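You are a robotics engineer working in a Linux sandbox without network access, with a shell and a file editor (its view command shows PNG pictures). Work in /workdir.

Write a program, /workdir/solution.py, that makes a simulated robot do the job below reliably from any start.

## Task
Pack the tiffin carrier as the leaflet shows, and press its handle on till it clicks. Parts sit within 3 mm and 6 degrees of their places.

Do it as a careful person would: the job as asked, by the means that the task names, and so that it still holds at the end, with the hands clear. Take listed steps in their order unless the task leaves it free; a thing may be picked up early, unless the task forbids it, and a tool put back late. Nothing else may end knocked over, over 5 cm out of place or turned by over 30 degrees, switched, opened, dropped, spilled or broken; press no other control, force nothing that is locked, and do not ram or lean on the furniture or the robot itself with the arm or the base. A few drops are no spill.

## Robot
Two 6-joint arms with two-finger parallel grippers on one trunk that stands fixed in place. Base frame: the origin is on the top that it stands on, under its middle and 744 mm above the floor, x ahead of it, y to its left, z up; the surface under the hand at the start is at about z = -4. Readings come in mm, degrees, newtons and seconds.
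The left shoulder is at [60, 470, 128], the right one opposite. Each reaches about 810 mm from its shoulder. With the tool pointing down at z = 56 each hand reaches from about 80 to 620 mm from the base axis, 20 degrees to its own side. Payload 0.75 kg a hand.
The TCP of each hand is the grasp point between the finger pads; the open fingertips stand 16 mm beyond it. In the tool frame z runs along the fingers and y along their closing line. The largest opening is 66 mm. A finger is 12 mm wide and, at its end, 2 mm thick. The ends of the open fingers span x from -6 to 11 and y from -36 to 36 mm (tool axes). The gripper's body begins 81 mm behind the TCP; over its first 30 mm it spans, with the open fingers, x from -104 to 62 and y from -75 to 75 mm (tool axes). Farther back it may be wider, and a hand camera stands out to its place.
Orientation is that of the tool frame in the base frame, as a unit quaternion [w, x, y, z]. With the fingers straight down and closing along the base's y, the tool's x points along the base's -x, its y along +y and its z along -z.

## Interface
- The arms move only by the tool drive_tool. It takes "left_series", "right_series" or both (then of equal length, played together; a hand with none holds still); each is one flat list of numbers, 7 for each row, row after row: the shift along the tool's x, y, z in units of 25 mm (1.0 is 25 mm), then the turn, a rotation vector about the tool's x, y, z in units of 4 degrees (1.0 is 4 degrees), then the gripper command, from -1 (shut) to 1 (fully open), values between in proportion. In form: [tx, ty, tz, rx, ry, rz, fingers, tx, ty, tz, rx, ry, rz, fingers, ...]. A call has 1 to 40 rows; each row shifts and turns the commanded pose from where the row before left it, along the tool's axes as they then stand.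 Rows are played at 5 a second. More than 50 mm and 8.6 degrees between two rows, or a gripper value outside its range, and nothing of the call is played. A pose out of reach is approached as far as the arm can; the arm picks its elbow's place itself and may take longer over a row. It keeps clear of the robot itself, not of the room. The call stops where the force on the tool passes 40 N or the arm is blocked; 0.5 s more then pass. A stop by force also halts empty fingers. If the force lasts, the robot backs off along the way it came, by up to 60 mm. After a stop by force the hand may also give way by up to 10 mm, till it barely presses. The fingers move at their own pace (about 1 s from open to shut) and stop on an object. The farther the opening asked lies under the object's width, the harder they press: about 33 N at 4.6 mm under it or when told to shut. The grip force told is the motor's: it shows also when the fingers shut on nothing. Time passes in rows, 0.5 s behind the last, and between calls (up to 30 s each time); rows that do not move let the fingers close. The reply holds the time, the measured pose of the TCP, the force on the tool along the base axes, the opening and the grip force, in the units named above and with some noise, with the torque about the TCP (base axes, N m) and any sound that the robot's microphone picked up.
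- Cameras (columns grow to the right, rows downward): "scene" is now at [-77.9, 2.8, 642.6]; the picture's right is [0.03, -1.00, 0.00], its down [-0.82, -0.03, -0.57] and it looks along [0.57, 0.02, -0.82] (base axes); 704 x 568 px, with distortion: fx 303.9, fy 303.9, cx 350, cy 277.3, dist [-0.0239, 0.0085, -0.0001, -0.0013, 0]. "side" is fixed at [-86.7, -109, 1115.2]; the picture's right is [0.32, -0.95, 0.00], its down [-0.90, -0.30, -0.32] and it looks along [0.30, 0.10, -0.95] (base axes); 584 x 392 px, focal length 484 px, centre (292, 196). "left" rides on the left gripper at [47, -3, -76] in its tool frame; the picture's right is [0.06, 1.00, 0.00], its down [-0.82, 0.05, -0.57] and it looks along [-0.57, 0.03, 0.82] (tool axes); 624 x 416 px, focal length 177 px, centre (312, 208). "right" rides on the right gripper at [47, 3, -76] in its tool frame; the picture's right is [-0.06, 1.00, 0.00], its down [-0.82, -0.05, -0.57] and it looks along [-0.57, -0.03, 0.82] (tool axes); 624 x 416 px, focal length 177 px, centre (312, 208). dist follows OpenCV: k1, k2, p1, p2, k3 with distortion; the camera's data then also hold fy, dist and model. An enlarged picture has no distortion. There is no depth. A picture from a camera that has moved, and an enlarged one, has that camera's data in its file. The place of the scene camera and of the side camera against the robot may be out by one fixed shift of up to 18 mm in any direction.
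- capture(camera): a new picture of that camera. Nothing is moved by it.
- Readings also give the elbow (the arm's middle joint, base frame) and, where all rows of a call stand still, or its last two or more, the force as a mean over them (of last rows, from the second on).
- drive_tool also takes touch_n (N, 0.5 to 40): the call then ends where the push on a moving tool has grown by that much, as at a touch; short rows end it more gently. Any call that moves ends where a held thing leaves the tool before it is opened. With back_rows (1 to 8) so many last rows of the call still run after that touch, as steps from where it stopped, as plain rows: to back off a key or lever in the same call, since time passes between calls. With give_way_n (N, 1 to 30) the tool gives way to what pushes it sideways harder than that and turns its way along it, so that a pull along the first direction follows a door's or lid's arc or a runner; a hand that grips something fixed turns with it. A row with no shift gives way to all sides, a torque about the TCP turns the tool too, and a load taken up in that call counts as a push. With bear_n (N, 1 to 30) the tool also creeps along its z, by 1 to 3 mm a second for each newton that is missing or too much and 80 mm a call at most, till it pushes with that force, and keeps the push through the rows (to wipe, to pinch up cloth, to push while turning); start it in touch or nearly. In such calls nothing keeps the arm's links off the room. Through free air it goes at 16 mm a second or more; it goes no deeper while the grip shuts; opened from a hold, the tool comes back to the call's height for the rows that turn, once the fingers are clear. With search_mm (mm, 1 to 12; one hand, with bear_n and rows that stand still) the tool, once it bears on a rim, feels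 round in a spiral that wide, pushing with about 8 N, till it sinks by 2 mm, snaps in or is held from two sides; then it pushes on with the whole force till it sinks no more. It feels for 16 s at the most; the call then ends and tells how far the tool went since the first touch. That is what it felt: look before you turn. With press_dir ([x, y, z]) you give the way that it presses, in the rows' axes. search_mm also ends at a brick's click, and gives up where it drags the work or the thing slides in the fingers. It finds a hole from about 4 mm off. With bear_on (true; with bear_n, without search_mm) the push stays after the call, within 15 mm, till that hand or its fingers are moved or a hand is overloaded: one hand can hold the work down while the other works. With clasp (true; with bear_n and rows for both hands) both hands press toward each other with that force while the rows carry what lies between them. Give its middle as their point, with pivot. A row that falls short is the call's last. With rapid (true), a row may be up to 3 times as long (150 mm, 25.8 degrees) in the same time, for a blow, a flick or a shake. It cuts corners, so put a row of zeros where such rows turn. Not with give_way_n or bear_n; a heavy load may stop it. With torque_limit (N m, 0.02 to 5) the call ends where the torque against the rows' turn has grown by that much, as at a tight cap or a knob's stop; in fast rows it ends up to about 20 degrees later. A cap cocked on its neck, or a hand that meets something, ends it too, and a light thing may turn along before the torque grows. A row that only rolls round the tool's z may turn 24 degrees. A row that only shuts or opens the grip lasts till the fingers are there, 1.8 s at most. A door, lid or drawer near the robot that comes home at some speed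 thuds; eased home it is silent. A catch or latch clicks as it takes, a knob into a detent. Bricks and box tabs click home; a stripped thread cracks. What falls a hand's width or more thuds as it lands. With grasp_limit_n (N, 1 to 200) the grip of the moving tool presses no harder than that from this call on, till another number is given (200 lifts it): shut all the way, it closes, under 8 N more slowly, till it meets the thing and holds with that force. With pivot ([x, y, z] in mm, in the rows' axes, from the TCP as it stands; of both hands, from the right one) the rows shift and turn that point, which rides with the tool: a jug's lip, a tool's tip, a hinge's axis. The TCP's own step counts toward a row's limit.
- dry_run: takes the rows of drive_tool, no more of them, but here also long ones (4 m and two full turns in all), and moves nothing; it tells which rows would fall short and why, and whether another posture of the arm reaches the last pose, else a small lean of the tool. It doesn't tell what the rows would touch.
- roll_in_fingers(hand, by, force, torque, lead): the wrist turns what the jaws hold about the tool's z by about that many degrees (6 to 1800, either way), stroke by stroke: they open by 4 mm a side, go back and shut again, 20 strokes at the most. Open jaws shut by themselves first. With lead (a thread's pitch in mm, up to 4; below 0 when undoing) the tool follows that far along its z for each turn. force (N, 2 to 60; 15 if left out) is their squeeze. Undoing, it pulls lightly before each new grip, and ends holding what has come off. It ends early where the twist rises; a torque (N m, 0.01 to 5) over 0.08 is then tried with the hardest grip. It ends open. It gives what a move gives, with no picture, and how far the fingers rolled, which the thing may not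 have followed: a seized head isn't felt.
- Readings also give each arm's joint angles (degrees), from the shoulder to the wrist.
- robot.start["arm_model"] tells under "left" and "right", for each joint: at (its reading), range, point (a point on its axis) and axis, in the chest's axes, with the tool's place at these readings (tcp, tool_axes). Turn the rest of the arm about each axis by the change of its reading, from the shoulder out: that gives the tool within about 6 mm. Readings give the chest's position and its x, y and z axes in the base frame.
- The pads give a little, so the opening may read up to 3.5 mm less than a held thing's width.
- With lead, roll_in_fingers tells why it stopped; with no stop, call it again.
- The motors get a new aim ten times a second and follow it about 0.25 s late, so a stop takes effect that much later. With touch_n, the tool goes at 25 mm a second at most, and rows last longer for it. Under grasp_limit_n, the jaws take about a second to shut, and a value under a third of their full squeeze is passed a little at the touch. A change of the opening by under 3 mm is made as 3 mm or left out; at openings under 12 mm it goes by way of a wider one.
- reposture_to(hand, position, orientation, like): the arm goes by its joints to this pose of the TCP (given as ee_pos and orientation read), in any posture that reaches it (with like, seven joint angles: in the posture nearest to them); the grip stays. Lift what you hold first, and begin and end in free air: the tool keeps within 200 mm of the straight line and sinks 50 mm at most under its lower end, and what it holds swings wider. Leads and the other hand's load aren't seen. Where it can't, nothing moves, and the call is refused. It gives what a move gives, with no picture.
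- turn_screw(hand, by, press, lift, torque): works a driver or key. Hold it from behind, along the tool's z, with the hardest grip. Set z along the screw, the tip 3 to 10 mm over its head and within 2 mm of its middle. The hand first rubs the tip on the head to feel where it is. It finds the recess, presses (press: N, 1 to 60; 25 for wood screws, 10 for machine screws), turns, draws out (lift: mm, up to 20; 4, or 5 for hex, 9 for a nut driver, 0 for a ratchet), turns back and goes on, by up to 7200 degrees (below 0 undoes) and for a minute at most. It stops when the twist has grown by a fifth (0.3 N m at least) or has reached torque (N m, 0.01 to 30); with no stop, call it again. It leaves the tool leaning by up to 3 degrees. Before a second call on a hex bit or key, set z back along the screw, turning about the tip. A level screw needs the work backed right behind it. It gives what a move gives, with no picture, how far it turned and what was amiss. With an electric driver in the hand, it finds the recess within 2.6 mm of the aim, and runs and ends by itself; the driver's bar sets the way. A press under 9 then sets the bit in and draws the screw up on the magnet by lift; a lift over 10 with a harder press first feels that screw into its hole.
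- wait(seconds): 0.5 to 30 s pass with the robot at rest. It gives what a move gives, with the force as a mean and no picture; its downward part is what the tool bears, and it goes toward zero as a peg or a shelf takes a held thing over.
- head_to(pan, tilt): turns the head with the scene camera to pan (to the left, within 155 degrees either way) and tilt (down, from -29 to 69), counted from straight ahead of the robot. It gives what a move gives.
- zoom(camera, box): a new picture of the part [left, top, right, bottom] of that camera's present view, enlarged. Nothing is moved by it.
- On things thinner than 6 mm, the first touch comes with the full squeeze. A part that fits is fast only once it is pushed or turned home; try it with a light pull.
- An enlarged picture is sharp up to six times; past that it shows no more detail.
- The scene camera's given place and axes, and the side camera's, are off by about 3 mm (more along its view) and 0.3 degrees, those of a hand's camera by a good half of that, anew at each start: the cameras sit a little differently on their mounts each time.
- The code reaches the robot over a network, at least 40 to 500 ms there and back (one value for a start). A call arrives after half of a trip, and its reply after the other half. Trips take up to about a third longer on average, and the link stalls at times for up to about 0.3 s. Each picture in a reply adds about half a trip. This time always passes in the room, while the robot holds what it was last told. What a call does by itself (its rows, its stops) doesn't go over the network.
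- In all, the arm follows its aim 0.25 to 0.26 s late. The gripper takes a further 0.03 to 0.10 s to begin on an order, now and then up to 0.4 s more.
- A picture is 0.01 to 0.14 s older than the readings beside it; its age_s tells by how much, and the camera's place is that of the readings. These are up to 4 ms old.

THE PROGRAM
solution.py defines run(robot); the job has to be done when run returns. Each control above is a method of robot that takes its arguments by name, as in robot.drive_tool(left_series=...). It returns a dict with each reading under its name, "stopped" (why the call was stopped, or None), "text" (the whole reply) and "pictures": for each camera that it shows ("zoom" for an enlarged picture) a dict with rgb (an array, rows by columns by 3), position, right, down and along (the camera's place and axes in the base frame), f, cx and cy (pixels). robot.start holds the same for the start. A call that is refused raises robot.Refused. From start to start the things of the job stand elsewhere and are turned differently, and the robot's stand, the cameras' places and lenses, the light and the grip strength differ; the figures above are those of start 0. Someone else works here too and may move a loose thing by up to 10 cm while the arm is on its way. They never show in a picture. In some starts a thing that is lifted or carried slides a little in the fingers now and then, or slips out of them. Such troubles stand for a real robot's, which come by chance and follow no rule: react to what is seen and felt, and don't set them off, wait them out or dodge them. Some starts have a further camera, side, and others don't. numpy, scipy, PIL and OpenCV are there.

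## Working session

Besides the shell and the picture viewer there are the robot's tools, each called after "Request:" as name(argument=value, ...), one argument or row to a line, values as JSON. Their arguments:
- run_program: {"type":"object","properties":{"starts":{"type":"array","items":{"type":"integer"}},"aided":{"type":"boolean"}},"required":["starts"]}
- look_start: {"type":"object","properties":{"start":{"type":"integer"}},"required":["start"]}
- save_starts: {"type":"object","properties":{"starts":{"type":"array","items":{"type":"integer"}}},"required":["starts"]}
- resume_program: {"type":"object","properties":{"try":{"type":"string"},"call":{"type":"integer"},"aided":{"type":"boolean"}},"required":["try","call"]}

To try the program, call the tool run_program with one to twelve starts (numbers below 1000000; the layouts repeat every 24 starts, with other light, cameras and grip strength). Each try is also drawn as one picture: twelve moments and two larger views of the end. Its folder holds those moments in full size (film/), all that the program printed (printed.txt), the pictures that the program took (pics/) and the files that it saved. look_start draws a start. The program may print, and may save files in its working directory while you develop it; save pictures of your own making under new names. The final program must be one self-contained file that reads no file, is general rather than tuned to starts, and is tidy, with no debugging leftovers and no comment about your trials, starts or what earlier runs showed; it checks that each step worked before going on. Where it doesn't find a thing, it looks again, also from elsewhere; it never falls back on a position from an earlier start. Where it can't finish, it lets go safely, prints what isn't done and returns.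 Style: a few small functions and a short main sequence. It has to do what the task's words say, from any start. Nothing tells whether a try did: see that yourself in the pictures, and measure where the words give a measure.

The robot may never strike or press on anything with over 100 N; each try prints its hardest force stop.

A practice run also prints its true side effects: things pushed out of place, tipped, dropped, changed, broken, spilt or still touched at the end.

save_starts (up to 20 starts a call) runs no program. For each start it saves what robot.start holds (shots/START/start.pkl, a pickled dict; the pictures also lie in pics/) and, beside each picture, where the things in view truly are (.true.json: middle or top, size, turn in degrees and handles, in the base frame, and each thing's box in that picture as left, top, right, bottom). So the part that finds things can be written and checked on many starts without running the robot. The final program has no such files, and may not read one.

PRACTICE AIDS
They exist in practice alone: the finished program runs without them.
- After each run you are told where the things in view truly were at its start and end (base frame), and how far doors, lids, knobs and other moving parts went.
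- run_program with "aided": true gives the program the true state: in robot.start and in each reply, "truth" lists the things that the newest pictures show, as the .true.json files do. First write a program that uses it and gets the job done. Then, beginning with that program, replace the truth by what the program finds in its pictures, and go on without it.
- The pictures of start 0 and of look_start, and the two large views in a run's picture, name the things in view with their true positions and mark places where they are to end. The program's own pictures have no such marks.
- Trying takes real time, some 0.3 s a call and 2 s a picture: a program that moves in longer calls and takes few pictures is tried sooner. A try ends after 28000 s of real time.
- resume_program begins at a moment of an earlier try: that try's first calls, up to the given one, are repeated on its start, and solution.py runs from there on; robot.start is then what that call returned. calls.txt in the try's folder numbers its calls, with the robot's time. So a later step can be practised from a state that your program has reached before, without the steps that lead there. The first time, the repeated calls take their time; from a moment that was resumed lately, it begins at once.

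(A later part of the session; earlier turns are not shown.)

```bash
cd /workdir && ls && wc -l src/*.py && cat src/job.py
```

```text
L.sh
M.sh
R.sh
a.txt
b.txt
bias.py
bias2.py
bias3.py
build.py
calib.py
calib2.py
dev.py
ih.py
lay.py
mont.py
off.py
pics
runs
shots
solution.py
src
src_old
src_v1
src_v2
start0
sub.py
t1.py
t10.py
t2.py
t3.py
t4.py
t5.py
t6.py
t7.py
t8.py
t9.py
x1.py
x2.py
x3.py
  169 src/arm.py
   73 src/arm0.py
  121 src/det.py
   74 src/devlog.py
   91 src/geo.py
  369 src/job.py
  129 src/parts.py
  101 src/plan.py
  241 src/vis.py
   16 src/x0.py
 1384 total
from det import *
from plan import *


# ---------------------------------------------------------------- the robot and what it knows of the table

SEEN, STILL_SEEN = 0.42, 0.33
ON_TABLE, NEARBY = (2, 2, 0.001, 0.001, 0.001, 0.7), (2, 2, 2, 1, 1, 1)
MAST = [Drum(45, (0, 600), count=24)], shift(-10)
ARM_BASE = [Drum(75, (0, 170), count=40), block((-100, 100), (-100, 100), (0, 20), 6)]


class Cell:
    def __init__(self, robot):
        self.robot, self.scene = robot, Camera(robot, "scene")
        self.arms = [Arm(robot, side) for side in ("left", "right")]
        for arm, other in zip(self.arms, self.arms[::-1]):
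            arm.camera, arm.other = Camera(robot, arm.side, arm), other
        self.frame = Thing("frame", FOOT, UPRIGHTS)
        self.leaflet = Thing("leaflet", PANELS, attitudes=[[turn(angle * Z) @ turn(27 * Y) for angle in range(-20, 21, 2)]], tilts=3)
        self.parts = packing_list(self.frame)
        self.loose = [self.frame, self.leaflet, *self.parts]

    @property
    def table(self):
        return 0.0 if self.frame.pose is None else self.frame.pose[2, 3]

    def bodies(self, *without):
        """All that is known to stand or hang over the table, but for the things and arms named."""
        things = [thing.body for thing in self.loose if thing.pose is not None and thing not in without]
        arms = [body for arm in self.arms if arm not in without for body in arm.bodies()]
        return things + arms

    def stow(self, part):
        """Counts a packed part as one with its base from now on."""
        self.loose.remove(part)
        part.base.contents += [moved(shape, inv(part.base.pose) @ part.pose, mute=True) for shape in part.plain + part.details]

    def clicked(self):
        return any(word in arm.sounds for arm in self.arms for word in ("click", "snap"))

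    def planner(self, arm, part=None):
        fixed = [MAST] + [(ARM_BASE, shift(*each.shoulder[:2])) for each in self.arms]
        floor = min(self.table + BOARD, cloud([part.body])[:, 2].min() if part else np.inf)
        return Planner(arm, fixed + self.bodies(arm, part), floor)

    def travel(self, arm, pose):
        """Takes a hand to a pose by a way that is clear of everything."""
        risk, path = self.planner(arm, arm.load).route(arm.angles, pose, max(arm.opening, arm.fingers), arm.load, arm.hold)
        log('travel', arm.side, pose[:3, 3], 'risk', risk, arm.angles, arm.joints(pose))  # dev
        if risk >= 1:
            raise Trouble(f"the {arm.side} arm has no clear way")
        arm.follow(path, 30 if arm.load else 42)

    def park(self, arm):
        pose = leaning((330, 470 * arm.sign, 300), 0, 0)
        if norm((pose - arm.pose)[:3, 3]) > 40:
            self.travel(arm, pose)

    def turn_head(self, pan):
        self.robot.head_to(pan=pan, tilt=55)
        self.scene.note(self.robot.capture(camera="scene"))

    def inspect(self, thing, camera, guess):
        """Looks closely whether the thing stands at the guess."""
        known = guess is thing.pose
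        inside = known and thing in self.parts and thing.over_base()
        view, others = camera.look(cloud([(thing.shapes, guess)]), 30), self.bodies(thing, thing.base if inside else None)
        fit = Fit(thing.shapes, guess, [view], ON_TABLE, others, 3) if known and thing is self.frame else None
        if not fit or fit.support < SEEN:
            fit and show('still?', thing, fit)  # dev
            fit = recognise(thing, [guess], [view], others, 90)
        colour = 1 if inside or not thing.paint else painted(thing, fit.pose, view)
        show('inspect', thing, fit, colour)  # dev
        if fit.support > SEEN and colour > 0.35:
            thing.pose = fit.pose
            return True

    def seek(self, thing, camera, views, closely):
        """Looks for a thing where it last stood, then all over the views."""
        if thing.pose is not None:
            scores = [] if closely else [score for view in views for score, _ in sweep(view, thing, [thing.pose], 4)]
            if max(scores, default=0) > 0.2 or self.inspect(thing, camera, thing.pose):
                return True
        tiles = np.array(list(product(range(130, 600, 140), range(-630, 631, 140), [self.table])))
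        taken = self.bodies(thing, self.leaflet, *self.arms)
        for attitudes in thing.attitudes:
            found = [item for view in views for item in sweep(view, thing, [shift(*tile) @ attitude for tile in tiles[view.shows(tiles, -40)] for attitude in attitudes], 72)]
            found = [(score, pose) for score, pose in found if all(norm((pose - place)[:2, 3]) > 45 for _, place in taken)]
            if any(self.inspect(thing, camera, guess) for guess in best_places(found, 3, 25)):
                return True

    def survey(self, *wanted):
        """Notes where things stand now; for those wanted, it also looks from elsewhere."""
        missing = [thing for thing in self.loose if all(thing is not arm.load for arm in self.arms)]
        for camera, pan in [(self.scene, 0), (self.scene, 25), (self.scene, -25), *[(arm.camera, 0) for arm in self.arms]]:
            if pan:
                self.turn_head(pan)
            views = camera.overview()
            missing = [thing for thing in missing if not self.seek(thing, camera, views, thing in wanted) and thing in wanted]
            if pan:
                self.turn_head(0)
            if not missing:
                return
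        raise Trouble(f"the {missing[0].name} is not to be seen")

    def sight(self, arm, thing, within):
        """Learns from the hand's camera where the hand truly is against a thing that has been found."""
        view, others = arm.camera.look(cloud([thing.body]), 30), self.screens(thing)
        guesses = acquire(thing, thing.pose, view, others) if within > 10 else [thing.pose]
        fit = best_fit(Fit(thing.shapes, guess, [view], (15, 15, 15, *thing.wobble), others, 7) for guess in guesses)
        if thing is self.frame and within < 10:
            views = [arm.camera.look(cloud([(shapes, fit.pose)]), 10) for shapes in (UPRIGHTS[1::2], FOOT)]
            fit = Fit(thing.shapes, fit.pose, views, (15, 15, 15, *thing.wobble), others, 4)
        true = thing.pose @ inv(fit.pose) @ arm.pose
        show('sight', thing, fit, (true - arm.pose)[:3, 3], rotvec(inv(arm.pose) @ true))  # dev
        if fit.support < SEEN or norm((true - arm.pose)[:3, 3]) > within:
            raise Trouble(f"the {thing.name} is not where it was")
        arm.mend(true)

    def screens(self, thing):
        """The bodies that may hide a thing from a hand's camera; a pot does not hide what is put into it."""
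        base = getattr(thing, "base", None)
        return self.bodies(thing, None if base is self.frame else base)

    def watch(self, arm):
        """Sets a free hand where its camera looks along the frame's uprights, as a second eye."""
        heading = wrap(bearing(self.frame.pose[:2, 0]) - 90, 180) - 65 * arm.sign
        arm.fingers = 66
        self.travel(arm, shift(*self.frame.pose[:3, 3]) @ turn(heading * Z) @ leaning((-175, 0, 385), 0, 37))
        self.sight(arm, self.frame, 40)

    def track(self, arm, part, afresh=False):
        """Measures the part that an arm is placing, and the base that it is going into."""
        base = part.base
        camera = arm.other.camera if base is self.frame else arm.camera
        near, whole = camera.look(cloud([part.body]), 35 if afresh else 20), camera.look(cloud([base.body]), 10)
        fit = Fit(part.shapes, part.pose, [near], (5, 5, 5, *part.wobble), self.screens(part), 4)
        if afresh or fit.support < SEEN:
            other = recognise(part, acquire(part, part.pose, near, self.screens(part)), [near], self.screens(part), 30)
            log('  wide', fit.support, other.support, (other.pose - fit.pose)[:3, 3])  # dev
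            fit = other if other.support > fit.support + 0.02 else fit
        show('track', part, fit)  # dev
        if fit.support < STILL_SEEN:
            raise Trouble(f"the {part.name} is not seen over the {base.name}")
        part.pose = fit.pose
        fit = Fit(base.shapes, base.pose, [near, whole], ON_TABLE if base is self.frame else NEARBY, self.bodies(base), 4)
        show(' base', base, fit, (fit.pose - base.pose)[:3, 3], rotvec(fit.pose @ inv(base.pose)))  # dev
        if fit.support < STILL_SEEN:
            raise Trouble(f"the {base.name} is not where it was")
        base.pose = fit.pose
        if part.play < 1:
            self.cross_check(part, near.eye)
        log('  misfit', (inv(base.pose) @ part.pose)[:3, 3], min((rotvec(inv(base.pose) @ part.pose @ spin) for spin in part.turns), key=norm))  # dev

    def cross_check(self, part, eye):
        """Sets a part's distance from the eye that has measured it right by the scene camera, which looks across."""
        view, place = self.scene.look(cloud([part.body]), 40), part.pose[:3, 3]
        fits = [Fit(thing.shapes, thing.pose, [view], (2, 2, 2, 1, 0.3, 1), self.bodies(thing), 3) for thing in (part, part.base)]
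        gap = fits[0].pose[:3, 3] - apply(fits[1].pose @ inv(part.base.pose), place)
        ray, across = unit(place - eye), unit(np.cross(place - view.eye, Z))
        show(' cross', part, fits[0], gap, ray * (gap @ across) / (ray @ across))  # dev
        show(' cross', part.base, fits[1], apply(fits[1].pose @ inv(part.base.pose), place) - place)  # dev
        if min(fit.support for fit in fits) > STILL_SEEN:
            part.pose = shift(*ray * (gap @ across) / (ray @ across)) @ part.pose


# ---------------------------------------------------------------- the steps of the job

def get_ready(cell):
    """Draws both hands back from over the table, finds the frame and learns from it where the hands truly are."""
    for arm in cell.arms:
        arm.move(shift(z=30) @ arm.drawn_in(arm.pose, 60), 25, tries=1)
        cell.park(arm)
    cell.turn_head(0)
    cell.survey(cell.frame)
    for arm in cell.arms:
        cell.watch(arm)
        cell.park(arm)


def approach(cell, arm, part, grasp):
    """Brings the open hand before a part, finding its way by its own camera."""
    arm.fingers = part.opening
    cell.travel(arm, part.pose @ grasp @ BACK)
    cell.sight(arm, part, 30)
    arm.move(part.pose @ grasp @ shift(z=-30))
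    cell.sight(arm, part, 8)


def check_hold(arm):
    if not arm.holds():
        raise Trouble(f"the {arm.load.name} is not between the fingers")
    arm.load.pose = arm.pose @ arm.hold


def lift(arm):
    for pose in arm.load.way_up(arm, arm.pose):
        arm.move(pose, 12, within=5)
    check_hold(arm)


def pick(arm, part, grasp):
    arm.move(part.pose @ grasp, 8, within=1.2)
    arm.load, arm.hold = part, inv(arm.pose) @ part.pose
    arm.grip(0, grasp_limit_n=part.squeeze)
    check_hold(arm)
    lift(arm)


def let_go(arm):
    arm.ease()
    opening, arm.load, arm.hold = min(66, arm.load.width + 12), None, None
    arm.grip(opening)
    arm.move(arm.pose @ BACK, 10, tries=1)


def measure(cell, arm, afresh=False):
    """Sees how the held part lies in the fingers and over its base."""
    check_hold(arm)
    cell.track(arm, arm.load, afresh)
    log('  inhand', (inv(arm.load.pose) @ arm.pose)[:3, 3], (arm.load.pose - arm.pose @ arm.hold)[:3, 3], rotvec(arm.load.pose @ inv(arm.pose @ arm.hold)))  # dev
    arm.hold = inv(arm.pose) @ arm.load.pose


def lower(cell, arm, part, spin):
    """Brings the part over its base and down into it, setting it right by the pictures at each stop."""
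    def aim(height=None):
        return part.aim(arm, spin @ inv(arm.hold), height)

    def line_up(height):
        for attempt in range(6):
            if cell.planner(arm, part).straight([aim(z) for z in (*part.stops, part.seat) if z <= height], part.width) >= 1:
                raise Trouble(f"the {part.name} has turned too far in the fingers")
            arm.move(aim(height), 10, within=0.6 * part.play)
            measure(cell, arm)
            if part.misfit() < part.play * (1 + attempt / 8):
                return
        raise Trouble(f"the {part.name} does not come into line")

    cell.travel(arm, aim())
    if part.base is not cell.frame:
        check_hold(arm)
        cell.sight(arm, part.base, 30)
    measure(cell, arm, afresh=True)
    for height in part.stops[:-1]:
        line_up(height)
    for _ in range(3):
        line_up(part.stops[-1])
        for _ in range(3):
            arm.push(aim(part.seat - 3))
            measure(cell, arm)
            if not 1.5 < part.height() < 8:
                break
        if part.height() < 2.5:
            return
        arm.ease()
    raise Trouble(f"the {part.name} does not go down")


def pack(cell, part):
    """Puts one part into its place and sees that it sits there."""
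    cell.survey(part, part.base)
    arms = sorted(cell.arms, key=lambda arm: -arm.sign * part.pose[1, 3])
    arm, grasp, spin = choose_hand([cell.planner(arm, part) for arm in arms], part)
    if part.base is cell.frame:
        cell.watch(arm.other)
    approach(cell, arm, part, grasp)
    if part.over_base():
        cell.track(arm, part, afresh=True)
        if part.seated():
            return
        cell.sight(arm, part, 30)
    else:
        part.home = part.pose
    pick(arm, part, grasp)
    if part.base is cell.frame:
        cell.sight(arm.other, cell.frame, 8)
    lower(cell, arm, part, spin)
    let_go(arm)
    cell.track(arm, part)
    if not part.seated():
        raise Trouble(f"the {part.name} does not sit in its place")


def press_home(cell, handle):
    """Presses on the handle's grip, which lies in the gap between the fingertips, harder and harder till it clicks."""
    if cell.clicked():
        return
    cell.survey(handle, cell.frame)
    options = [(arm, spin @ touch) for arm in cell.arms for spin in handle.turns for touch in PRESSES]
    arm, touch = min(options, key=lambda option: cell.planner(option[0], handle).straight([handle.pose @ option[1] @ BACK, handle.pose @ option[1]], handle.opening))
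    log('===== press', arm.side, 180 - tilt(touch))  # dev
    approach(cell, arm, handle, touch)
    arm.grip(7, grasp_limit_n=200)
    arm.move(handle.pose @ shift(z=8) @ touch, 8, within=1)
    for _ in range(18):
        height = (inv(handle.pose) @ arm.pose @ inv(touch))[2, 3]
        arm.push(handle.pose @ shift(z=max(-22, height - 6)) @ touch)
        if cell.clicked():
            break
    arm.ease()
    arm.move(handle.pose @ shift(z=30) @ touch, tries=1)
    if not cell.clicked():
        raise Trouble("the handle has not clicked")


def put_back(cell, arm):
    """Sets a held part down where it came from, or else straight below."""
    part = arm.load
    arm.ease()
    arm.grip(0)
    part.pose = arm.pose @ arm.hold
    if arm.holds():
        with suppress(Trouble):
            if part.over_base():
                lift(arm)
            cell.survey()
            cell.travel(arm, shift(z=85) @ part.home @ inv(arm.hold))
        part.pose = arm.pose @ arm.hold
        with suppress(Trouble):
            arm.move(part.landed() @ inv(arm.hold), 8, tries=2)
    part.pose = part.landed()
    let_go(arm)


def back_off(cell):
    """Gets the hands empty and out of the way."""
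    for arm in cell.arms:
        with suppress(Trouble, cell.robot.Refused):
            if arm.load:
                put_back(cell, arm)
            elif cell.planner(arm).risk([arm.angles]) > 0.3:
                arm.ease()
                arm.move(arm.pose @ shift(z=-50), tries=1)
    for arm in cell.arms:
        with suppress(Trouble, cell.robot.Refused):
            cell.park(arm)


def persist(step, cell, *things):
    """Does a step, beginning it anew where something goes wrong; tells whether it worked."""
    checkpoint(cell)  # dev
    for _ in range(8):
        try:
            step(cell, *things)
            return True
        except (Trouble, cell.robot.Refused) as trouble:
            print(f"Setback: {trouble}")
            log('TROUBLE', trouble)  # dev
        finally:
            back_off(cell)
    return False


def run(robot):
    robot = Counting(robot)  # dev
    cell = Cell(robot)
    handle = cell.parts[-1]
    if not persist(get_ready, cell):
        return print("Not done: nothing is packed.")
    for number, part in enumerate(cell.parts):
        if not persist(pack, cell, part):
            return print("Not done: still to be packed are the " + ", ".join(left.name for left in cell.parts[number:]) + ".")
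        if part is not handle:
            cell.stow(part)
    if not persist(press_home, cell, handle):
        return print("Not done: all is packed, but the handle has not clicked.")
    print("The tiffin carrier is packed, and its handle has clicked.")
```

```bash
cd /workdir && cat src/arm.py src/plan.py
```

```text
from parts import *


# ---------------------------------------------------------------- an arm

UPPER_ARM, ELBOW_SET, FOREARM, WRIST = 305.9, 11.22, 300.0, 199.7
LOWEST, HIGHEST = np.array([-120, -100, 20, -178, -8, -178]), np.array([120, 72, 172, 178, 122, 178])
FOREARM_SHAPES = [Drum(32, (-FOREARM, 25), count=16)]


@lru_cache
def hand_shapes(opening):
    sections = [(15, (-4, 9), (0, 3)), (-52, (-26, 30), (4, 25)), (-78, (-18, 22), (4, 25))]
    fingers = [Hull([(x, side * (opening / 2 + y), z) for z, xs, ys in sections for x in xs for y in ys], 8, 2) for side in SIDES]
    boxes = [((-18, 30), 75, (-103, -78)), ((-40, 20), 20, (-140, -88)), ((-112, -40), 22, (-143, -99)), ((30, 62), 10, (-97, -74))]
    return fingers + [block(x, (-y, y), z, 8, 6) for x, y, z in boxes] + [Drum(40, (-225, -135), count=16)]


class Arm:
    """One arm. Its poses are those of the room as the scene camera sees it.

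    What its readings lack of that is learnt from pictures: offsets of its joints, and a shift and a skew for the rest.
    """

    def __init__(self, robot, side):
        self.robot, self.side, self.sign = robot, side, 1 if side == "left" else -1
        self.shoulder = np.add(robot.start["chest position"], (60, 470 * self.sign, 0))
        self.offsets, self.shift, self.skew, self.sightings = np.zeros(6), np.eye(4), np.eye(4), []
        self.lead, self.strain, self.fingers, self.load, self.hold, self.sounds = 0, 0, 66, None, None, ""
        self.read(robot.start)

    def read(self, reply):
        w, x, y, z = reply[self.side + "_orientation"]
        self.reading = shift(*reply[self.side + "_ee_pos"]) @ turn(Rotation.from_quat([x, y, z, w]).as_rotvec(degrees=True))
        self.opening, self.bears = reply[self.side + "_grip_width"], reply[self.side + "_ft_force"][2] > 13
        rounded = np.delete(reply[self.side + "_joint angles"], 2) * [-self.sign, 1, 1, -self.sign, 1, -self.sign]
        self.angles = self.joints(self.shift @ self.reading @ self.skew, rounded) + self.offsets
        self.reply = {k: v for k, v in reply.items() if k != 'pictures'}  # dev
        return reply

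    @property
    def pose(self):
        return self.tool(self.angles)

    def mend(self, pose):
        """Takes note that the hand is truly at this pose."""
        def misses(x):
            found = [x / [12, 12, 12, 0.7, 0.7, 1, 2, 2, 2]]
            for angles, seen in self.sightings:
                tool = shift(*x[:3]) @ self.links(angles + x[3:])[1]
                found += [(seen - tool)[:3, 3] / 3, rotvec(inv(tool) @ seen) / 0.7]
            return np.concatenate(found)

        self.sightings.append((self.angles - self.offsets, pose))
        self.offsets = least_squares(misses, np.zeros(9), loss="soft_l1", f_scale=2).x[3:]
        self.angles = self.sightings[-1][0] + self.offsets
        tool = self.links(self.angles)[1]
        self.shift = shift(*(pose - tool)[:3, 3])
        self.skew = inv(self.shift @ tool) @ pose
        log('  mend', self.side, self.offsets, self.shift[:3, 3], rotvec(self.skew))  # dev

    def links(self, q):
        """The end of the forearm and the tool, as they would read at these joint angles."""
        elbow = shift(*self.shoulder) @ turn(q[0] * Z) @ turn((q[1] + ELBOW_SET) * Y) @ shift(z=UPPER_ARM)
        forearm = elbow @ turn((q[2] - ELBOW_SET) * Y) @ shift(z=FOREARM)
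        return forearm, forearm @ turn(q[3] * Z) @ turn(q[4] * Y) @ turn(q[5] * Z) @ shift(z=WRIST)

    def tool(self, q):
        return self.shift @ self.links(q)[1] @ self.skew

    def joints(self, pose, near=None):
        """The joint angles for a pose: those nearest to near, else those with the wrist bent forward."""
        pose = inv(self.shift) @ pose @ inv(self.skew)
        wrist = pose[:3, 3] - WRIST * pose[:3, 2] - self.shoulder
        reach = norm(wrist)
        bend = np.arccos(np.clip((reach**2 - UPPER_ARM**2 - FOREARM**2) / (2 * UPPER_ARM * FOREARM), -1, 1))
        lean = np.arccos(wrist[2] / reach) - np.arctan2(FOREARM * np.sin(bend), UPPER_ARM + FOREARM * np.cos(bend))
        lean, bend = np.degrees([lean, bend])
        rest = turn(-(lean + bend) * Y) @ turn(-bearing(wrist) * Z) @ pose
        q = np.array([bearing(wrist), lean - ELBOW_SET, bend + ELBOW_SET, bearing(rest[:2, 2]), tilt(rest), bearing(rest[2, :2] * [-1, 1])])
        if near is None:
            return q
        return near + min(wrap(q - near), wrap(q * [1, 1, 1, 1, -1, 1] + [0, 0, 0, 180, 0, 180] - near), key=norm)

    def trace(self, poses, start):
        """The joint angles along a row of poses."""
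        path = [start]
        for pose in poses:
            path.append(self.joints(pose, path[-1]))

    def bodies(self, q=None, opening=None):
        forearm, tool = self.links(self.angles if q is None else q)
        return [(hand_shapes(round(opening or self.opening)), self.shift @ tool @ self.skew), (FOREARM_SHAPES, self.shift @ forearm)]

    def drawn_in(self, pose, by):
        """A pose shifted on the level toward the shoulder."""
        return shift(*by * unit((self.shoulder - pose[:3, 3])[:2])) @ pose

    def friction(self, q):
        """By how many degrees each joint's command has to lead before the joint moves."""
        reach = norm((self.links(q)[1][:3, 3] - self.shoulder)[:2])
        return np.array([0.1, reach / 640, 0.4, 0.15, 0.2, 0.08])

    def drive(self, commands, **options):
        """Moves the motors' aim as from each of these sets of joint angles to the next."""
        tools = [self.links(q - self.offsets)[1] for q in commands]
        steps = [inv(a) @ b for a, b in zip(tools, tools[1:])]
        rows = [np.r_[step[:3, 3] / 25, rotvec(step) / 4, self.fingers / 33 - 1] for step in steps]
        for first in range(0, len(rows), 40):
            reply = self.read(self.robot.drive_tool(**{self.side + "_series": np.ravel(rows[first:first + 40]).tolist()}, **options))
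            [log('  TEXT', l) for l in reply['text'].split('\n') if not l.startswith(('left', 'right', 'time', 'chest', 'head', 'stops so'))]  # dev
            self.sounds += reply["text"].partition("heard:")[2]
            if reply["stopped"]:
                self.lead = self.strain = 0
                raise Trouble(f"the {self.side} arm was stopped: {reply['stopped']}")

    def follow(self, path, speed):
        """Moves along a path of joint angles at up to speed (mm a row), easing in and out."""
        tools = [self.tool(q) for q in path]
        pace = [max(norm((b - a)[:3, 3]) / speed, norm(rotvec(inv(a) @ b)) / 6.5) for a, b in zip(tools, tools[1:])]
        clock = np.r_[0, np.cumsum(np.maximum(pace, abs(np.diff(path, axis=0)).max(1) / 9) + 1e-6)]
        part = np.linspace(0, 1, int(1.5 * clock[-1]) + 3)
        aims = np.array([np.interp(clock[-1] * part**2 * (3 - 2 * part), clock, joint) for joint in path.T]).T
        commands = [aims[0] + self.lead + self.strain]
        for before, aim in zip(aims, aims[1:]):
            friction = self.friction(aim)
            self.lead = np.clip(self.lead + friction * np.clip(8 * (aim - before), -1, 1), -friction, friction)
            commands.append(aim + self.lead + self.strain)
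        before = self.reply  # dev
        self.drive(commands)
        record(self, aims, commands, before)  # dev

    def move(self, pose, speed=15, within=2.0, tries=3):
        """Moves straight to a pose, and makes up for what the soft joints fall short of it; the height counts less."""
        for attempt in range(tries):
            miss = (self.pose - pose)[:3, 3]
            level = abs(miss[2]) < 1 + within or self.bears and miss[2] > 0
            if attempt and level and max(norm(miss[:2]), norm(rotvec(inv(pose) @ self.pose))) < within:
                break
            if attempt and norm(miss) > 20:
                raise Trouble(f"the {self.side} arm is held back")
            self.follow(self.trace(line(self.pose, shift(z=miss[2] * level) @ pose), self.angles), speed)
            log('   move', self.side, (self.pose - pose)[:3, 3], rotvec(self.pose @ inv(pose)), self.angles - self.joints(pose, self.angles), self.reply[self.side + '_ft_force'])  # dev

    def push(self, pose):
        """Makes for a pose beyond what the tool meets; what is left of the way adds to the strain with which it presses."""
        path = self.trace(line(self.pose, pose), self.angles)
        self.follow(path, 5)
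        self.strain = self.strain + path[-1] - self.angles
        log('   push', self.side, (self.pose - pose)[:3, 3], rotvec(self.pose @ inv(pose)), self.strain, self.reply[self.side + '_ft_force'], self.opening)  # dev

    def ease(self):
        """Stops pressing."""
        strain, self.strain = self.strain, 0
        if np.any(strain):
            self.drive(np.linspace(self.angles + strain, self.angles, 7) + self.lead)

    def grip(self, opening, **options):
        self.fingers = opening
        self.drive([self.angles] * 4, **options)

    def holds(self):
        log('  hold', self.opening, self.reply[self.side + '_gripper_force'], self.reply['time_s'])  # dev
        return max(1.5, self.load.width - 7) < self.opening < self.load.width + 6


def log(*a):  # dev
    with open('log.txt', 'a') as f, np.printoptions(precision=2, suppress=True, linewidth=200): print(*[round(x, 2) if isinstance(x, float) else x for x in a], file=f)  # dev
from arm import *


# ---------------------------------------------------------------- choosing grasps and ways

BACK = shift(z=-70)


class Planner:
    """Weighs an arm's ways by how near they come to the table, to other bodies and to the ends of its joints."""

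    def __init__(self, arm, bodies, floor):
        self.arm, self.points, self.floor = arm, cloud(bodies), floor

    def gap(self, shapes, pose):
        local = apply(inv(pose), self.points)
        local = local[np.sum(local**2, 1) < 300**2]
        gaps = [shape.distance(apply(inv(shape.pose), local)).min(initial=99) for shape in shapes]
        return min(gaps), cloud([(shapes, pose)])[:, 2].min() - self.floor + 8

    def risk(self, path, opening=None, load=None, hold=None):
        """Near 0 for a path with room to spare, 1 or more for one that touches something or is out of reach."""
        worst = 0.0 if abs(np.diff(path, axis=0)).max(initial=0) < 40 else 2.0
        for q in path:
            margins = np.r_[q - LOWEST, HIGHEST - q]
            if worst > 1 or margins.min() < 0:
                return 2.0
            bodies = self.arm.bodies(q, opening) + ([(load.shapes, self.arm.tool(q) @ hold)] if load else [])
            margins = np.append(margins, [self.gap(*body) for body in bodies])
            worst = max(worst, norm(np.exp(-margins / 10)))
        return worst

    def swing(self, a, b, hold):
        """The way from a to b with all joints turning evenly; what is held level at both ends is kept level."""
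        path = np.linspace(a, b, int(abs((b - a) * [3, 3, 2, 1, 1, 1]).max() / 8) + 2)
        if hold is None or max(tilt(self.arm.tool(q) @ hold) for q in (a, b)) > 8:
            return path
        tools = [self.arm.tool(q) for q in path[1:]]
        return self.arm.trace([levelling(tool @ hold) @ tool for tool in tools[:-1]] + tools[-1:], a)

    def route(self, start, pose, opening=None, load=None, hold=None):
        """The risk and the path of the best way to a pose: at once, or by a point in the free air on the arm's own side."""
        arm, goal = self.arm, self.arm.joints(pose)
        paths = [self.swing(start, goal, hold)]
        middle, high = arm.tool(paths[0][len(paths[0]) // 2]), self.floor + TIPS + 110
        places = [(*arm.tool(q)[:2, 3], z) for q in (start, goal) for z in (high - 150, high)]
        places += product((230, 330), (180 * arm.sign, 330 * arm.sign), (high - 120, high))
        vias = [shift(*place - middle[:3, 3]) @ middle for place in places] + [arm.drawn_in(pose, 110)]
        for via in map(arm.joints, vias):
            paths.append(np.vstack([self.swing(start, via, hold), self.swing(via, goal, hold)]))
        best = 9.0, 2.0, None
        for length, path in sorted(((abs(np.diff(p, axis=0) * [3, 3, 2, 1, 1, 1]).max(1).sum(), p) for p in paths), key=lambda item: item[0]):
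            if length / 4000 < best[0] and abs(path[-1] - goal).max() < 1:
                risk = self.risk(path[1:], opening, load, hold)
                best = min(best, (risk + length / 4000, risk, path), key=lambda item: item[0])
        return best[1:]

    def straight(self, poses, opening):
        """The risk of going straight from each of the poses to the next."""
        start = self.arm.joints(poses[0])
        if self.risk([start], opening) > 1:
            return 2.0
        path = self.arm.trace([pose for a, b in zip(poses, poses[1:]) for pose in line(a, b)], start)
        return self.risk(path, opening)


def choose_grasp(planner, part):
    """The least risky way to take a part and to seat it: the risk, the tool in the part's axes, the part's turn in its base."""
    options = []
    for grasp in part.grasps:
        ends = []
        for spin in part.turns:
            way = [part.aim(planner.arm, spin @ grasp, z) for z in (*part.stops[:2], part.seat)]
            ends.append((planner.straight([*way, way[-1] @ BACK], part.width + 10), spin))
        ends = sorted((end for end in ends if end[0] < 1), key=lambda end: end[0])[:2]
        for spin in part.turns if ends else []:
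            tool = part.pose @ spin @ grasp
            risk = planner.straight([tool @ BACK, tool, *part.way_up(planner.arm, tool)], part.opening)
            slant = (180 - tilt(grasp)) / 500
            options += [(risk + end + slant, spin @ grasp, last @ inv(spin)) for end, last in ends if risk < 1]
    best = 9.0, None, None
    for risk, grasp, spin in sorted(options, key=lambda option: option[0])[:12]:
        if risk + 0.15 < best[0]:
            start = planner.arm.joints(part.way_up(planner.arm, part.pose @ grasp)[-1])
            carry = planner.route(start, part.aim(planner.arm, spin @ grasp), part.width, part, inv(grasp))[0]
            if carry < 1 and risk + carry < best[0]:
                best = risk + carry, grasp, spin
    return best


def choose_hand(planners, part):
    """The arm, grasp and turn for a part; a further arm is weighed only where the first has little room."""
    best = 9.0, None, None, None
    for planner in planners:
        if best[0] > 0.9:
            best = min(best, (*choose_grasp(planner, part), planner.arm), key=lambda option: option[0])
    risk, grasp, spin, arm = best
    if grasp is None:
        raise Trouble(f"there is no room to take the {part.name}")
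    log('=====', part.name, arm.side, risk, 'lean', 180 - tilt(grasp), grasp[:3, 3], 'up', grasp[2, 0] < 0.01)  # dev
    return arm, grasp, spin
```

```bash
cd /workdir && cat src/geo.py src/parts.py src/det.py
```

```text
from contextlib import suppress
from copy import copy
from functools import lru_cache
from itertools import product

import cv2
import numpy as np
from scipy import ndimage
from scipy.optimize import least_squares
from scipy.spatial import ConvexHull
from scipy.spatial.transform import Rotation

X, Y, Z = np.eye(3)
SIDES = (-1, 1)


class Trouble(Exception):
    """A step did not work out."""


# ---------------------------------------------------------------- poses (4 x 4; mm and degrees)

def shift(x=0.0, y=0.0, z=0.0):
    pose = np.eye(4)
    pose[:3, 3] = x, y, z
    return pose


def turn(vector):
    pose = np.eye(4)
    pose[:3, :3] = cv2.Rodrigues(np.radians(np.asarray(vector, float)))[0]
    return pose


def nudge(twist):
    return shift(*twist[:3]) @ turn(twist[3:])


def leaning(point, heading, lean):
    """A tool pose whose fingers point down and, by lean, toward heading."""
    return shift(*point) @ turn(heading * Z) @ turn((180 - lean) * Y)


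def inv(pose):
    return np.linalg.inv(pose)


def norm(vectors):
    return np.linalg.norm(vectors, axis=-1)


def unit(vectors):
    return vectors / (norm(vectors)[..., None] + 1e-12)


def apply(pose, points):
    return np.asarray(points, float) @ pose[:3, :3].T + pose[:3, 3]


def rotvec(pose):
    return Rotation.from_matrix(pose[:3, :3]).as_rotvec(degrees=True)


def bearing(vector):
    return np.degrees(np.arctan2(vector[1], vector[0]))


def tilt(pose):
    return np.degrees(np.arccos(np.clip(pose[2, 2], -1, 1)))


def wrap(angle, period=360):
    return (angle + period / 2) % period - period / 2


def about(point, vector):
    """A turn about a point."""
    return shift(*point) @ turn(vector) @ shift(*-point)


def levelling(pose):
    """The turn about a pose's origin that sets it upright."""
    return about(pose[:3, 3], tilt(pose) * unit(np.cross(pose[:3, 2], Z)))


def line(a, b):
    """Poses on the straight way from just after a up to b."""
    step = inv(a) @ b
    twist = np.r_[step[:3, 3], rotvec(step)]
    count = int(max(norm(twist[:3]) / 12, norm(twist[3:]) / 4)) + 1
    return [a @ nudge(twist * (i + 1) / count) for i in range(count)]
from vis import *


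# ---------------------------------------------------------------- the carrier's parts

LUG = [(9.45, -8.4), (12.7, -8.4), (12.7, -20.9), (12, -20.9), (9.45, -15.2)]
POT = [Bead(53.55, 1.86, 1.35), Drum(54.97, (-48.8, -2.7), rims=[0], count=90), Drum(48.5, (-56.4, -48.8), rims=[0])]
LUGS = [Hull([(i * x, j * y, z) for x in (54.6, 68) for y, z in LUG], 2.2) for i in SIDES for j in SIDES]
FOOT = [Drum(65.83, (0, 5.1), count=100), Drum(54.8, (5.1, 11.85), count=100), Drum(51.85, (5.1, 11.85), rims=[1], count=100)]
TIP = Hull([(i * x, j * y, z) for i in SIDES for j in SIDES for x, y, z in ((1.4, 6.1, 243), (1.4, 6.1, 259.6), (0, 4.8, 261.1))], 1.5)
UPRIGHTS = [moved(shape, shift(59.45 * i)) for i in SIDES for shape in (block((-1.4, 1.4), (-7.95, 7.95), (5.1, 243), 4), TIP)]
LID = [Drum(55.2, (6.9, 10.15), count=90), Drum(48.4, (0, 6.9), rims=[0]), Drum(12.3, (18.5, 35.5), count=40)]
CUP = [Drum(22, (27, 33)), Drum(21.1, (0.8, 27), rims=[0])]
GRIP = shift(z=48) @ turn(90 * Y)
HANDLE = [block((-70, 70), (-13.05, 13.05), (0, 7.9)), Drum(8.87, (-27.9, 27.9), GRIP, rims=[]), Drum(7, (-29.9, 29.9), GRIP, count=12),
          *[block((57.3 * i, 61.6 * i), (-6.7, 6.7), (7.4, 7.9), 1.5) for i in SIDES],
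          *[Drum(2.9, (8, 36), shift(44.95 * i), rims=[], count=40) for i in SIDES]]
PANELS = [block((-1, 0), (y, y + 100), (z, z + 134.5), 6) for y in (-200, -100, 0, 100) for z in (9, 143.5)]
TIPS, BOARD, HOVER = 261, 10, 26


class Thing:
    """Something on the table.

    It is first sought by its plain shapes, in each of its attitudes, and by its paint (the drum that has it, hue, spread
    of hue, least saturation, most brightness); the details then tell how it is turned.
    """

    def __init__(self, name, plain, details=(), attitudes=([np.eye(4)],), paint=None, tilts=0.4, wobble=3):
        self.name, self.plain, self.details, self.attitudes, self.tilts = name, list(plain), list(details), attitudes, tilts
        self.paint, self.wobble, self.contents, self.pose = paint, [wobble] * 3, [], None

    @property
    def shapes(self):
        return self.plain + self.details + self.contents

    @property
    def body(self):
        return self.shapes, self.pose


class Part(Thing):
    """A thing to be packed.

    It looks the same at each of its turns. The fingers come open by opening, and it is width thick between them. It goes
    into base, to the height seat, and is looked at from each of the heights stops on its way down.
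    """

    def __init__(self, name, plain, details, attitudes, paint, *, turns, grasps, opening, width, base, seat, stops, play=1.5, squeeze=200, tilts=5, wobble=3):
        super().__init__(name, plain, details, attitudes, paint, tilts, wobble)
        self.turns, self.grasps, self.opening, self.width = [turn(angle * Z) for angle in turns], grasps, opening, width
        self.base, self.seat, self.stops, self.play, self.squeeze, self.home = base, seat, stops, play, squeeze, None

    def over_base(self):
        return norm((self.pose - self.base.pose)[:2, 3]) < 40

    def height(self):
        """How far it is above its seat."""
        return (inv(self.base.pose) @ self.pose)[2, 3] - self.seat

    def misfit(self):
        """The more of how far (mm) it is off the axis of its base and how far (degrees) it is turned from its place."""
        pose = inv(self.base.pose) @ self.pose
        keyed = len(self.turns) == 2 and pose[2, 3] < TIPS + 50
        return max(norm(pose[:2, 3]), min(norm(rotvec(pose @ spin)) for spin in self.turns) if keyed else tilt(pose))

    def seated(self):
        return self.misfit() < 4 and abs(self.height()) < 2.5

    def aim(self, arm, grasp, height=None):
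        """The tool's pose that holds it at a height over its base, or else hovering just short of it.

        Well above the tips, its turn is free; there it is turned to spare an arm that is near the end of its reach.
        """
        if height is None:
            return arm.drawn_in(self.aim(arm, grasp, self.stops[0] + HOVER), 15)
        place = self.base.pose @ shift(z=height)
        tool = place @ grasp
        leeway = max(0, height - TIPS - 30) / 3 * np.clip((55 - arm.joints(tool)[2]) / 20, 0, 1)
        askew = wrap(bearing(tool[:3, 3] - arm.shoulder) - bearing(tool[:3, 2]))
        return place @ turn(np.clip(askew, -leeway, leeway) * Z) @ grasp

    def way_up(self, arm, tool):
        """The poses by which the tool lifts it: out of its base, or else to the level, unless it lay on its side."""
        if not self.over_base():
            return [shift(z=85) @ (levelling(self.pose) if tilt(self.pose) < 30 else np.eye(4)) @ tool]
        now = self.seat + self.height()
        grasp = inv(self.base.pose @ shift(z=now)) @ tool
        return [self.aim(arm, grasp, height) for height in self.stops[1::-1] if height > now] + [self.aim(arm, grasp)]

    def landed(self):
        """Where it comes to rest straight below."""
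        return shift(z=-self.height() if self.over_base() else (self.home - self.pose)[2, 3]) @ self.pose


def either_way(grasps):
    return [grasp @ turn(roll * Z) for grasp in grasps for roll in (0, 180)]


PRESSES = either_way([leaning((0, 0, 56), 0, lean) @ shift(-7, 0, -14) for lean in (25, 35, 45)])


def pot(colour, paint, frame, tier):
    """A pot is pinched by its wall, at a slant that takes the hand down between the uprights."""
    seat = 62 + 50 * tier
    grasps = [turn(side * angle * Z) @ leaning((53.5, side * behind, -1), -90 * side, lean) @ turn(roll * Z)
              for side, angle, lean in product(SIDES, (36, 42, 48, 52), (36, 42, 48, 54)) for roll, behind in ((0, 1.5), (180, 5))]
    stops = [TIPS + 64, TIPS + 30, *np.linspace(TIPS - 10, seat + 14, max(2, 4 - tier))]
    return Part(colour + " pot", POT, LUGS, [[shift(z=BOARD + 55)]], (POT[1], *paint), turns=(0, 180), grasps=grasps,
                opening=40, width=4, base=frame, seat=seat, stops=stops)


def packing_list(frame):
    """The parts in the leaflet's order."""
    paints = dict(yellow=(50, 18, 0.3, 999), green=(110, 30, 0.2, 999), blue=(212, 35, 0.1, 999), pink=(4, 18, 0.25, 999))
    yellow, green, blue, pink = [pot(colour, paints[colour], frame, tier) for tier, colour in enumerate(paints)]
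    cup = Part("sauce cup", CUP, [], [[shift(z=BOARD - 2)]], (Drum(21, (0, 24)), 4, 25, 0.6, 140), turns=range(0, 360, 15),
               grasps=[leaning((0, 0, 28), 0, lean) @ shift(-1, 0, -10) for lean in (0, 10, 20, 30)],
               opening=64, width=42, base=pink, seat=-45.5, stops=[15, -24], play=1, squeeze=12, tilts=0.3, wobble=0.15)
    lid = Part("lid", LID, [], [[shift(z=BOARD - 2)]], (Drum(5, (24, 35)), 135, 70, 0.1, 120), turns=range(0, 360, 10),
               grasps=[leaning((0, 0, 33), 0, lean) @ shift(-1, 0, -6) for lean in (20, 30, 40, 50)],
               opening=50, width=25, base=frame, seat=205, stops=[TIPS + 15, 222])
    stands = [shift(z=BOARD - 2) @ turn(angle * Z) for angle in range(0, 180, 6)]
    lies = [shift(z=16) @ turn(angle * Z) @ turn(92 * X) for angle in range(0, 360, 6)]
    grasps = [shift(z=48) @ turn(roll * X) @ leaning((0, 0, 0), 0, lean) @ shift(-1, 0, -2 if abs(roll) < 80 else -10.5)
              for roll in (-95, -85, *range(-45, 46, 15), 85, 95) for lean in (0, 15, 30, 45)]
    handle = Part("handle", HANDLE, [], [stands, lies], (HANDLE[1], 15, 30, 0.3, 100), turns=(0, 180), grasps=either_way(grasps),
                  opening=38, width=17, base=frame, seat=245.5, stops=[TIPS + 6], play=0.8)
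    return [yellow, green, blue, cup, pink, lid, handle]
from parts import *


# ---------------------------------------------------------------- finding things in pictures

@lru_cache(2)
def edge_maps(view):
    """For each of twelve directions, how much more clearly than its surroundings each pixel has an edge that way."""
    dy, dx = np.gradient(np.log(view.rgb + 20), axis=(0, 1))
    field = ndimage.gaussian_filter(((dx + 1j * dy) ** 2).sum(2), 0.8)
    strength, angle, maps = abs(field) / (abs(field) + 0.004), np.angle(field), []
    for k in range(12):
        clear = cv2.dilate(strength * np.exp(-5 - 5 * np.cos(angle - k * np.pi / 6)), np.ones((3, 3)))
        maps.append(np.pad((cv2.GaussianBlur(clear, (0, 0), 1) - cv2.blur(clear, (31, 31)))[1:-1, 1:-1], 1))
    return np.float32(maps)


def paint_map(view, hue, spread, saturation, brightness):
    h, s, v = cv2.split(cv2.cvtColor(view.rgb, cv2.COLOR_RGB2HSV))
    match = np.exp(-0.5 * (wrap(h - hue) / spread) ** 2) * np.minimum(1, s / saturation) ** 2 / (1 + (v / brightness) ** 6)
    return cv2.dilate(match, np.ones((3, 3)))


def painted_points(thing, pose, eye):
    place = pose @ thing.paint[0].pose
    return apply(place, thing.paint[0].face(apply(inv(place), eye)))


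def painted(thing, pose, view):
    """How well, from 0 to 1, the picture has the thing's colour where the thing would be."""
    return view.sample(view.pixels(painted_points(thing, pose, view.eye))[None], paint_map(view, *thing.paint[1:])).mean()


def sweep(view, thing, poses, span, others=()):
    """Where the picture looks like the thing: pairs of score and pose, from the poses shifted on the level by up to span.

    Given the other bodies, it goes by all that they leave in view of the thing; else by its plain shapes and its paint.
    """
    paint = paint_map(view, *thing.paint[1:]) if thing.paint and not others else None
    steps = np.array(list(product(range(-span, span, 4), range(-span, span, 4), [0])))
    found = []

    def cells(points):
        x, y, z = np.float32(apply(inv(view.pose), points)).T[..., None] + np.float32(steps @ view.pose[:3, :3]).T[:, None]
        return [np.clip(w / np.maximum(z, 1) * view.f + view.centre[i] + 0.5, 0, view.size[i] - 1).astype(int) for w, i in ((y, 1), (x, 0))]

    for pose in poses:
        rows = edges_seen(thing.shapes if others else thing.plain + thing.contents, pose, view.eye, others)
        rows = rows[:: len(rows) // 70 + 1]
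        points = apply(pose, rows[:, :3])
        along = view.pixels(points + rows[:, 3:6] @ pose[:3, :3].T) - view.pixels(points)
        score = edge_maps(view)[(np.rint(bearing(along.T) / 15).astype(int)[:, None] % 12, *cells(points))].sum(0) / (len(rows) + 1)
        if paint is not None:
            score *= paint[tuple(cells(painted_points(thing, pose, view.eye)))].mean(0)
        peaks = ndimage.maximum_filter(score.reshape(span // 2, -1), 9).ravel()
        found += [(score[i], shift(*steps[i]) @ pose) for i in np.flatnonzero((score == peaks) & (score > 0.13))]
    return found


def best_places(found, count, apart=0):
    best = []
    for _, pose in sorted(found, key=lambda item: -item[0]):
        if len(best) < count and all(norm((pose - other)[:3, 3]) >= apart for other in best):
            best.append(pose)
    return best


def best_fit(fits):
    return max(fits, key=lambda fit: fit.support)


def recognise(thing, guesses, views, others, turned):
    """The best fit from rough guesses, which may be turned wrongly about the thing's axis by up to so many degrees."""
    slack, plain = (15, 15, 15, thing.tilts, thing.tilts, 5), thing.plain + thing.contents
    fit = best_fit(Fit(plain, guess, views, slack, others, 7) for guess in guesses)
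    if not thing.details:
        return fit

    def promise(pose):
        return sum((o.pull(pose, 0.7)[1] - 0.35) @ o.length for o in outlines(views, thing.details, pose, [(plain, pose), *others], 2))

    guesses = sorted((fit.pose @ turn(angle * Z) for angle in range(-turned, turned + 1, 2)), key=promise)
    return best_fit(Fit(thing.shapes, guess, views, slack, others, 2.5) for guess in guesses[-3:])


def acquire(thing, guess, view, others):
    """Rough guesses at the pose of a thing that is within some centimetres and degrees of guess."""
    small = view.resized(min(1, 0.6 / view.scale(guess[:3, 3])))
    leans = np.linspace(-5, 5, 5) if thing.wobble[0] > 1 else [0]
    poses = [shift(z=z) @ guess @ turn((x, y, 0)) for x, y, z in product(leans, leans, range(-24, 25, 12))]
    return [guess] + best_places(sweep(small, thing, poses, 48, others), 8)


class Camera:
    def __init__(self, robot, name, arm=None):
        self.robot, self.name, self.arm = robot, name, arm
        self.note(robot.start)

    def note(self, reply):
        self.whole = View(reply["pictures"][self.name], inv(self.arm.reading) if self.arm else np.eye(4))

    def zoom(self, box):
        reply = self.robot.zoom(camera=self.name, box=np.ravel(box).astype(int).tolist())
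        TRUTH.update({t['name']: t for t in reply.get('truth', [])})  # dev
        View.count += 1  # dev
        return View(reply["pictures"]["zoom"], self.arm.pose @ inv(self.arm.reading) if self.arm else np.eye(4))

    def look(self, points, margin=20):
        """An enlarged picture of these points, with a margin (mm) round them."""
        points, size = apply(inv(self.arm.pose), points) if self.arm else points, self.whole.size
        pixels, margin = self.whole.pixels(points), margin * np.median(self.whole.scale(points))
        corners = np.clip([pixels.min(0) - margin, pixels.max(0) + margin], 0, size)
        half = size / 2 * max(1 / 6, *(corners[1] - corners[0]) / size)
        middle = np.clip(corners.mean(0), half, size - half)
        return self.zoom([middle - half, middle + half])

    def overview(self):
        return [self.zoom(self.whole.size * box) for box in ([(0, 0.21), (0.58, 0.79)], [(0.42, 0.21), (1, 0.79)])]


TRUTH = {}  # dev
```

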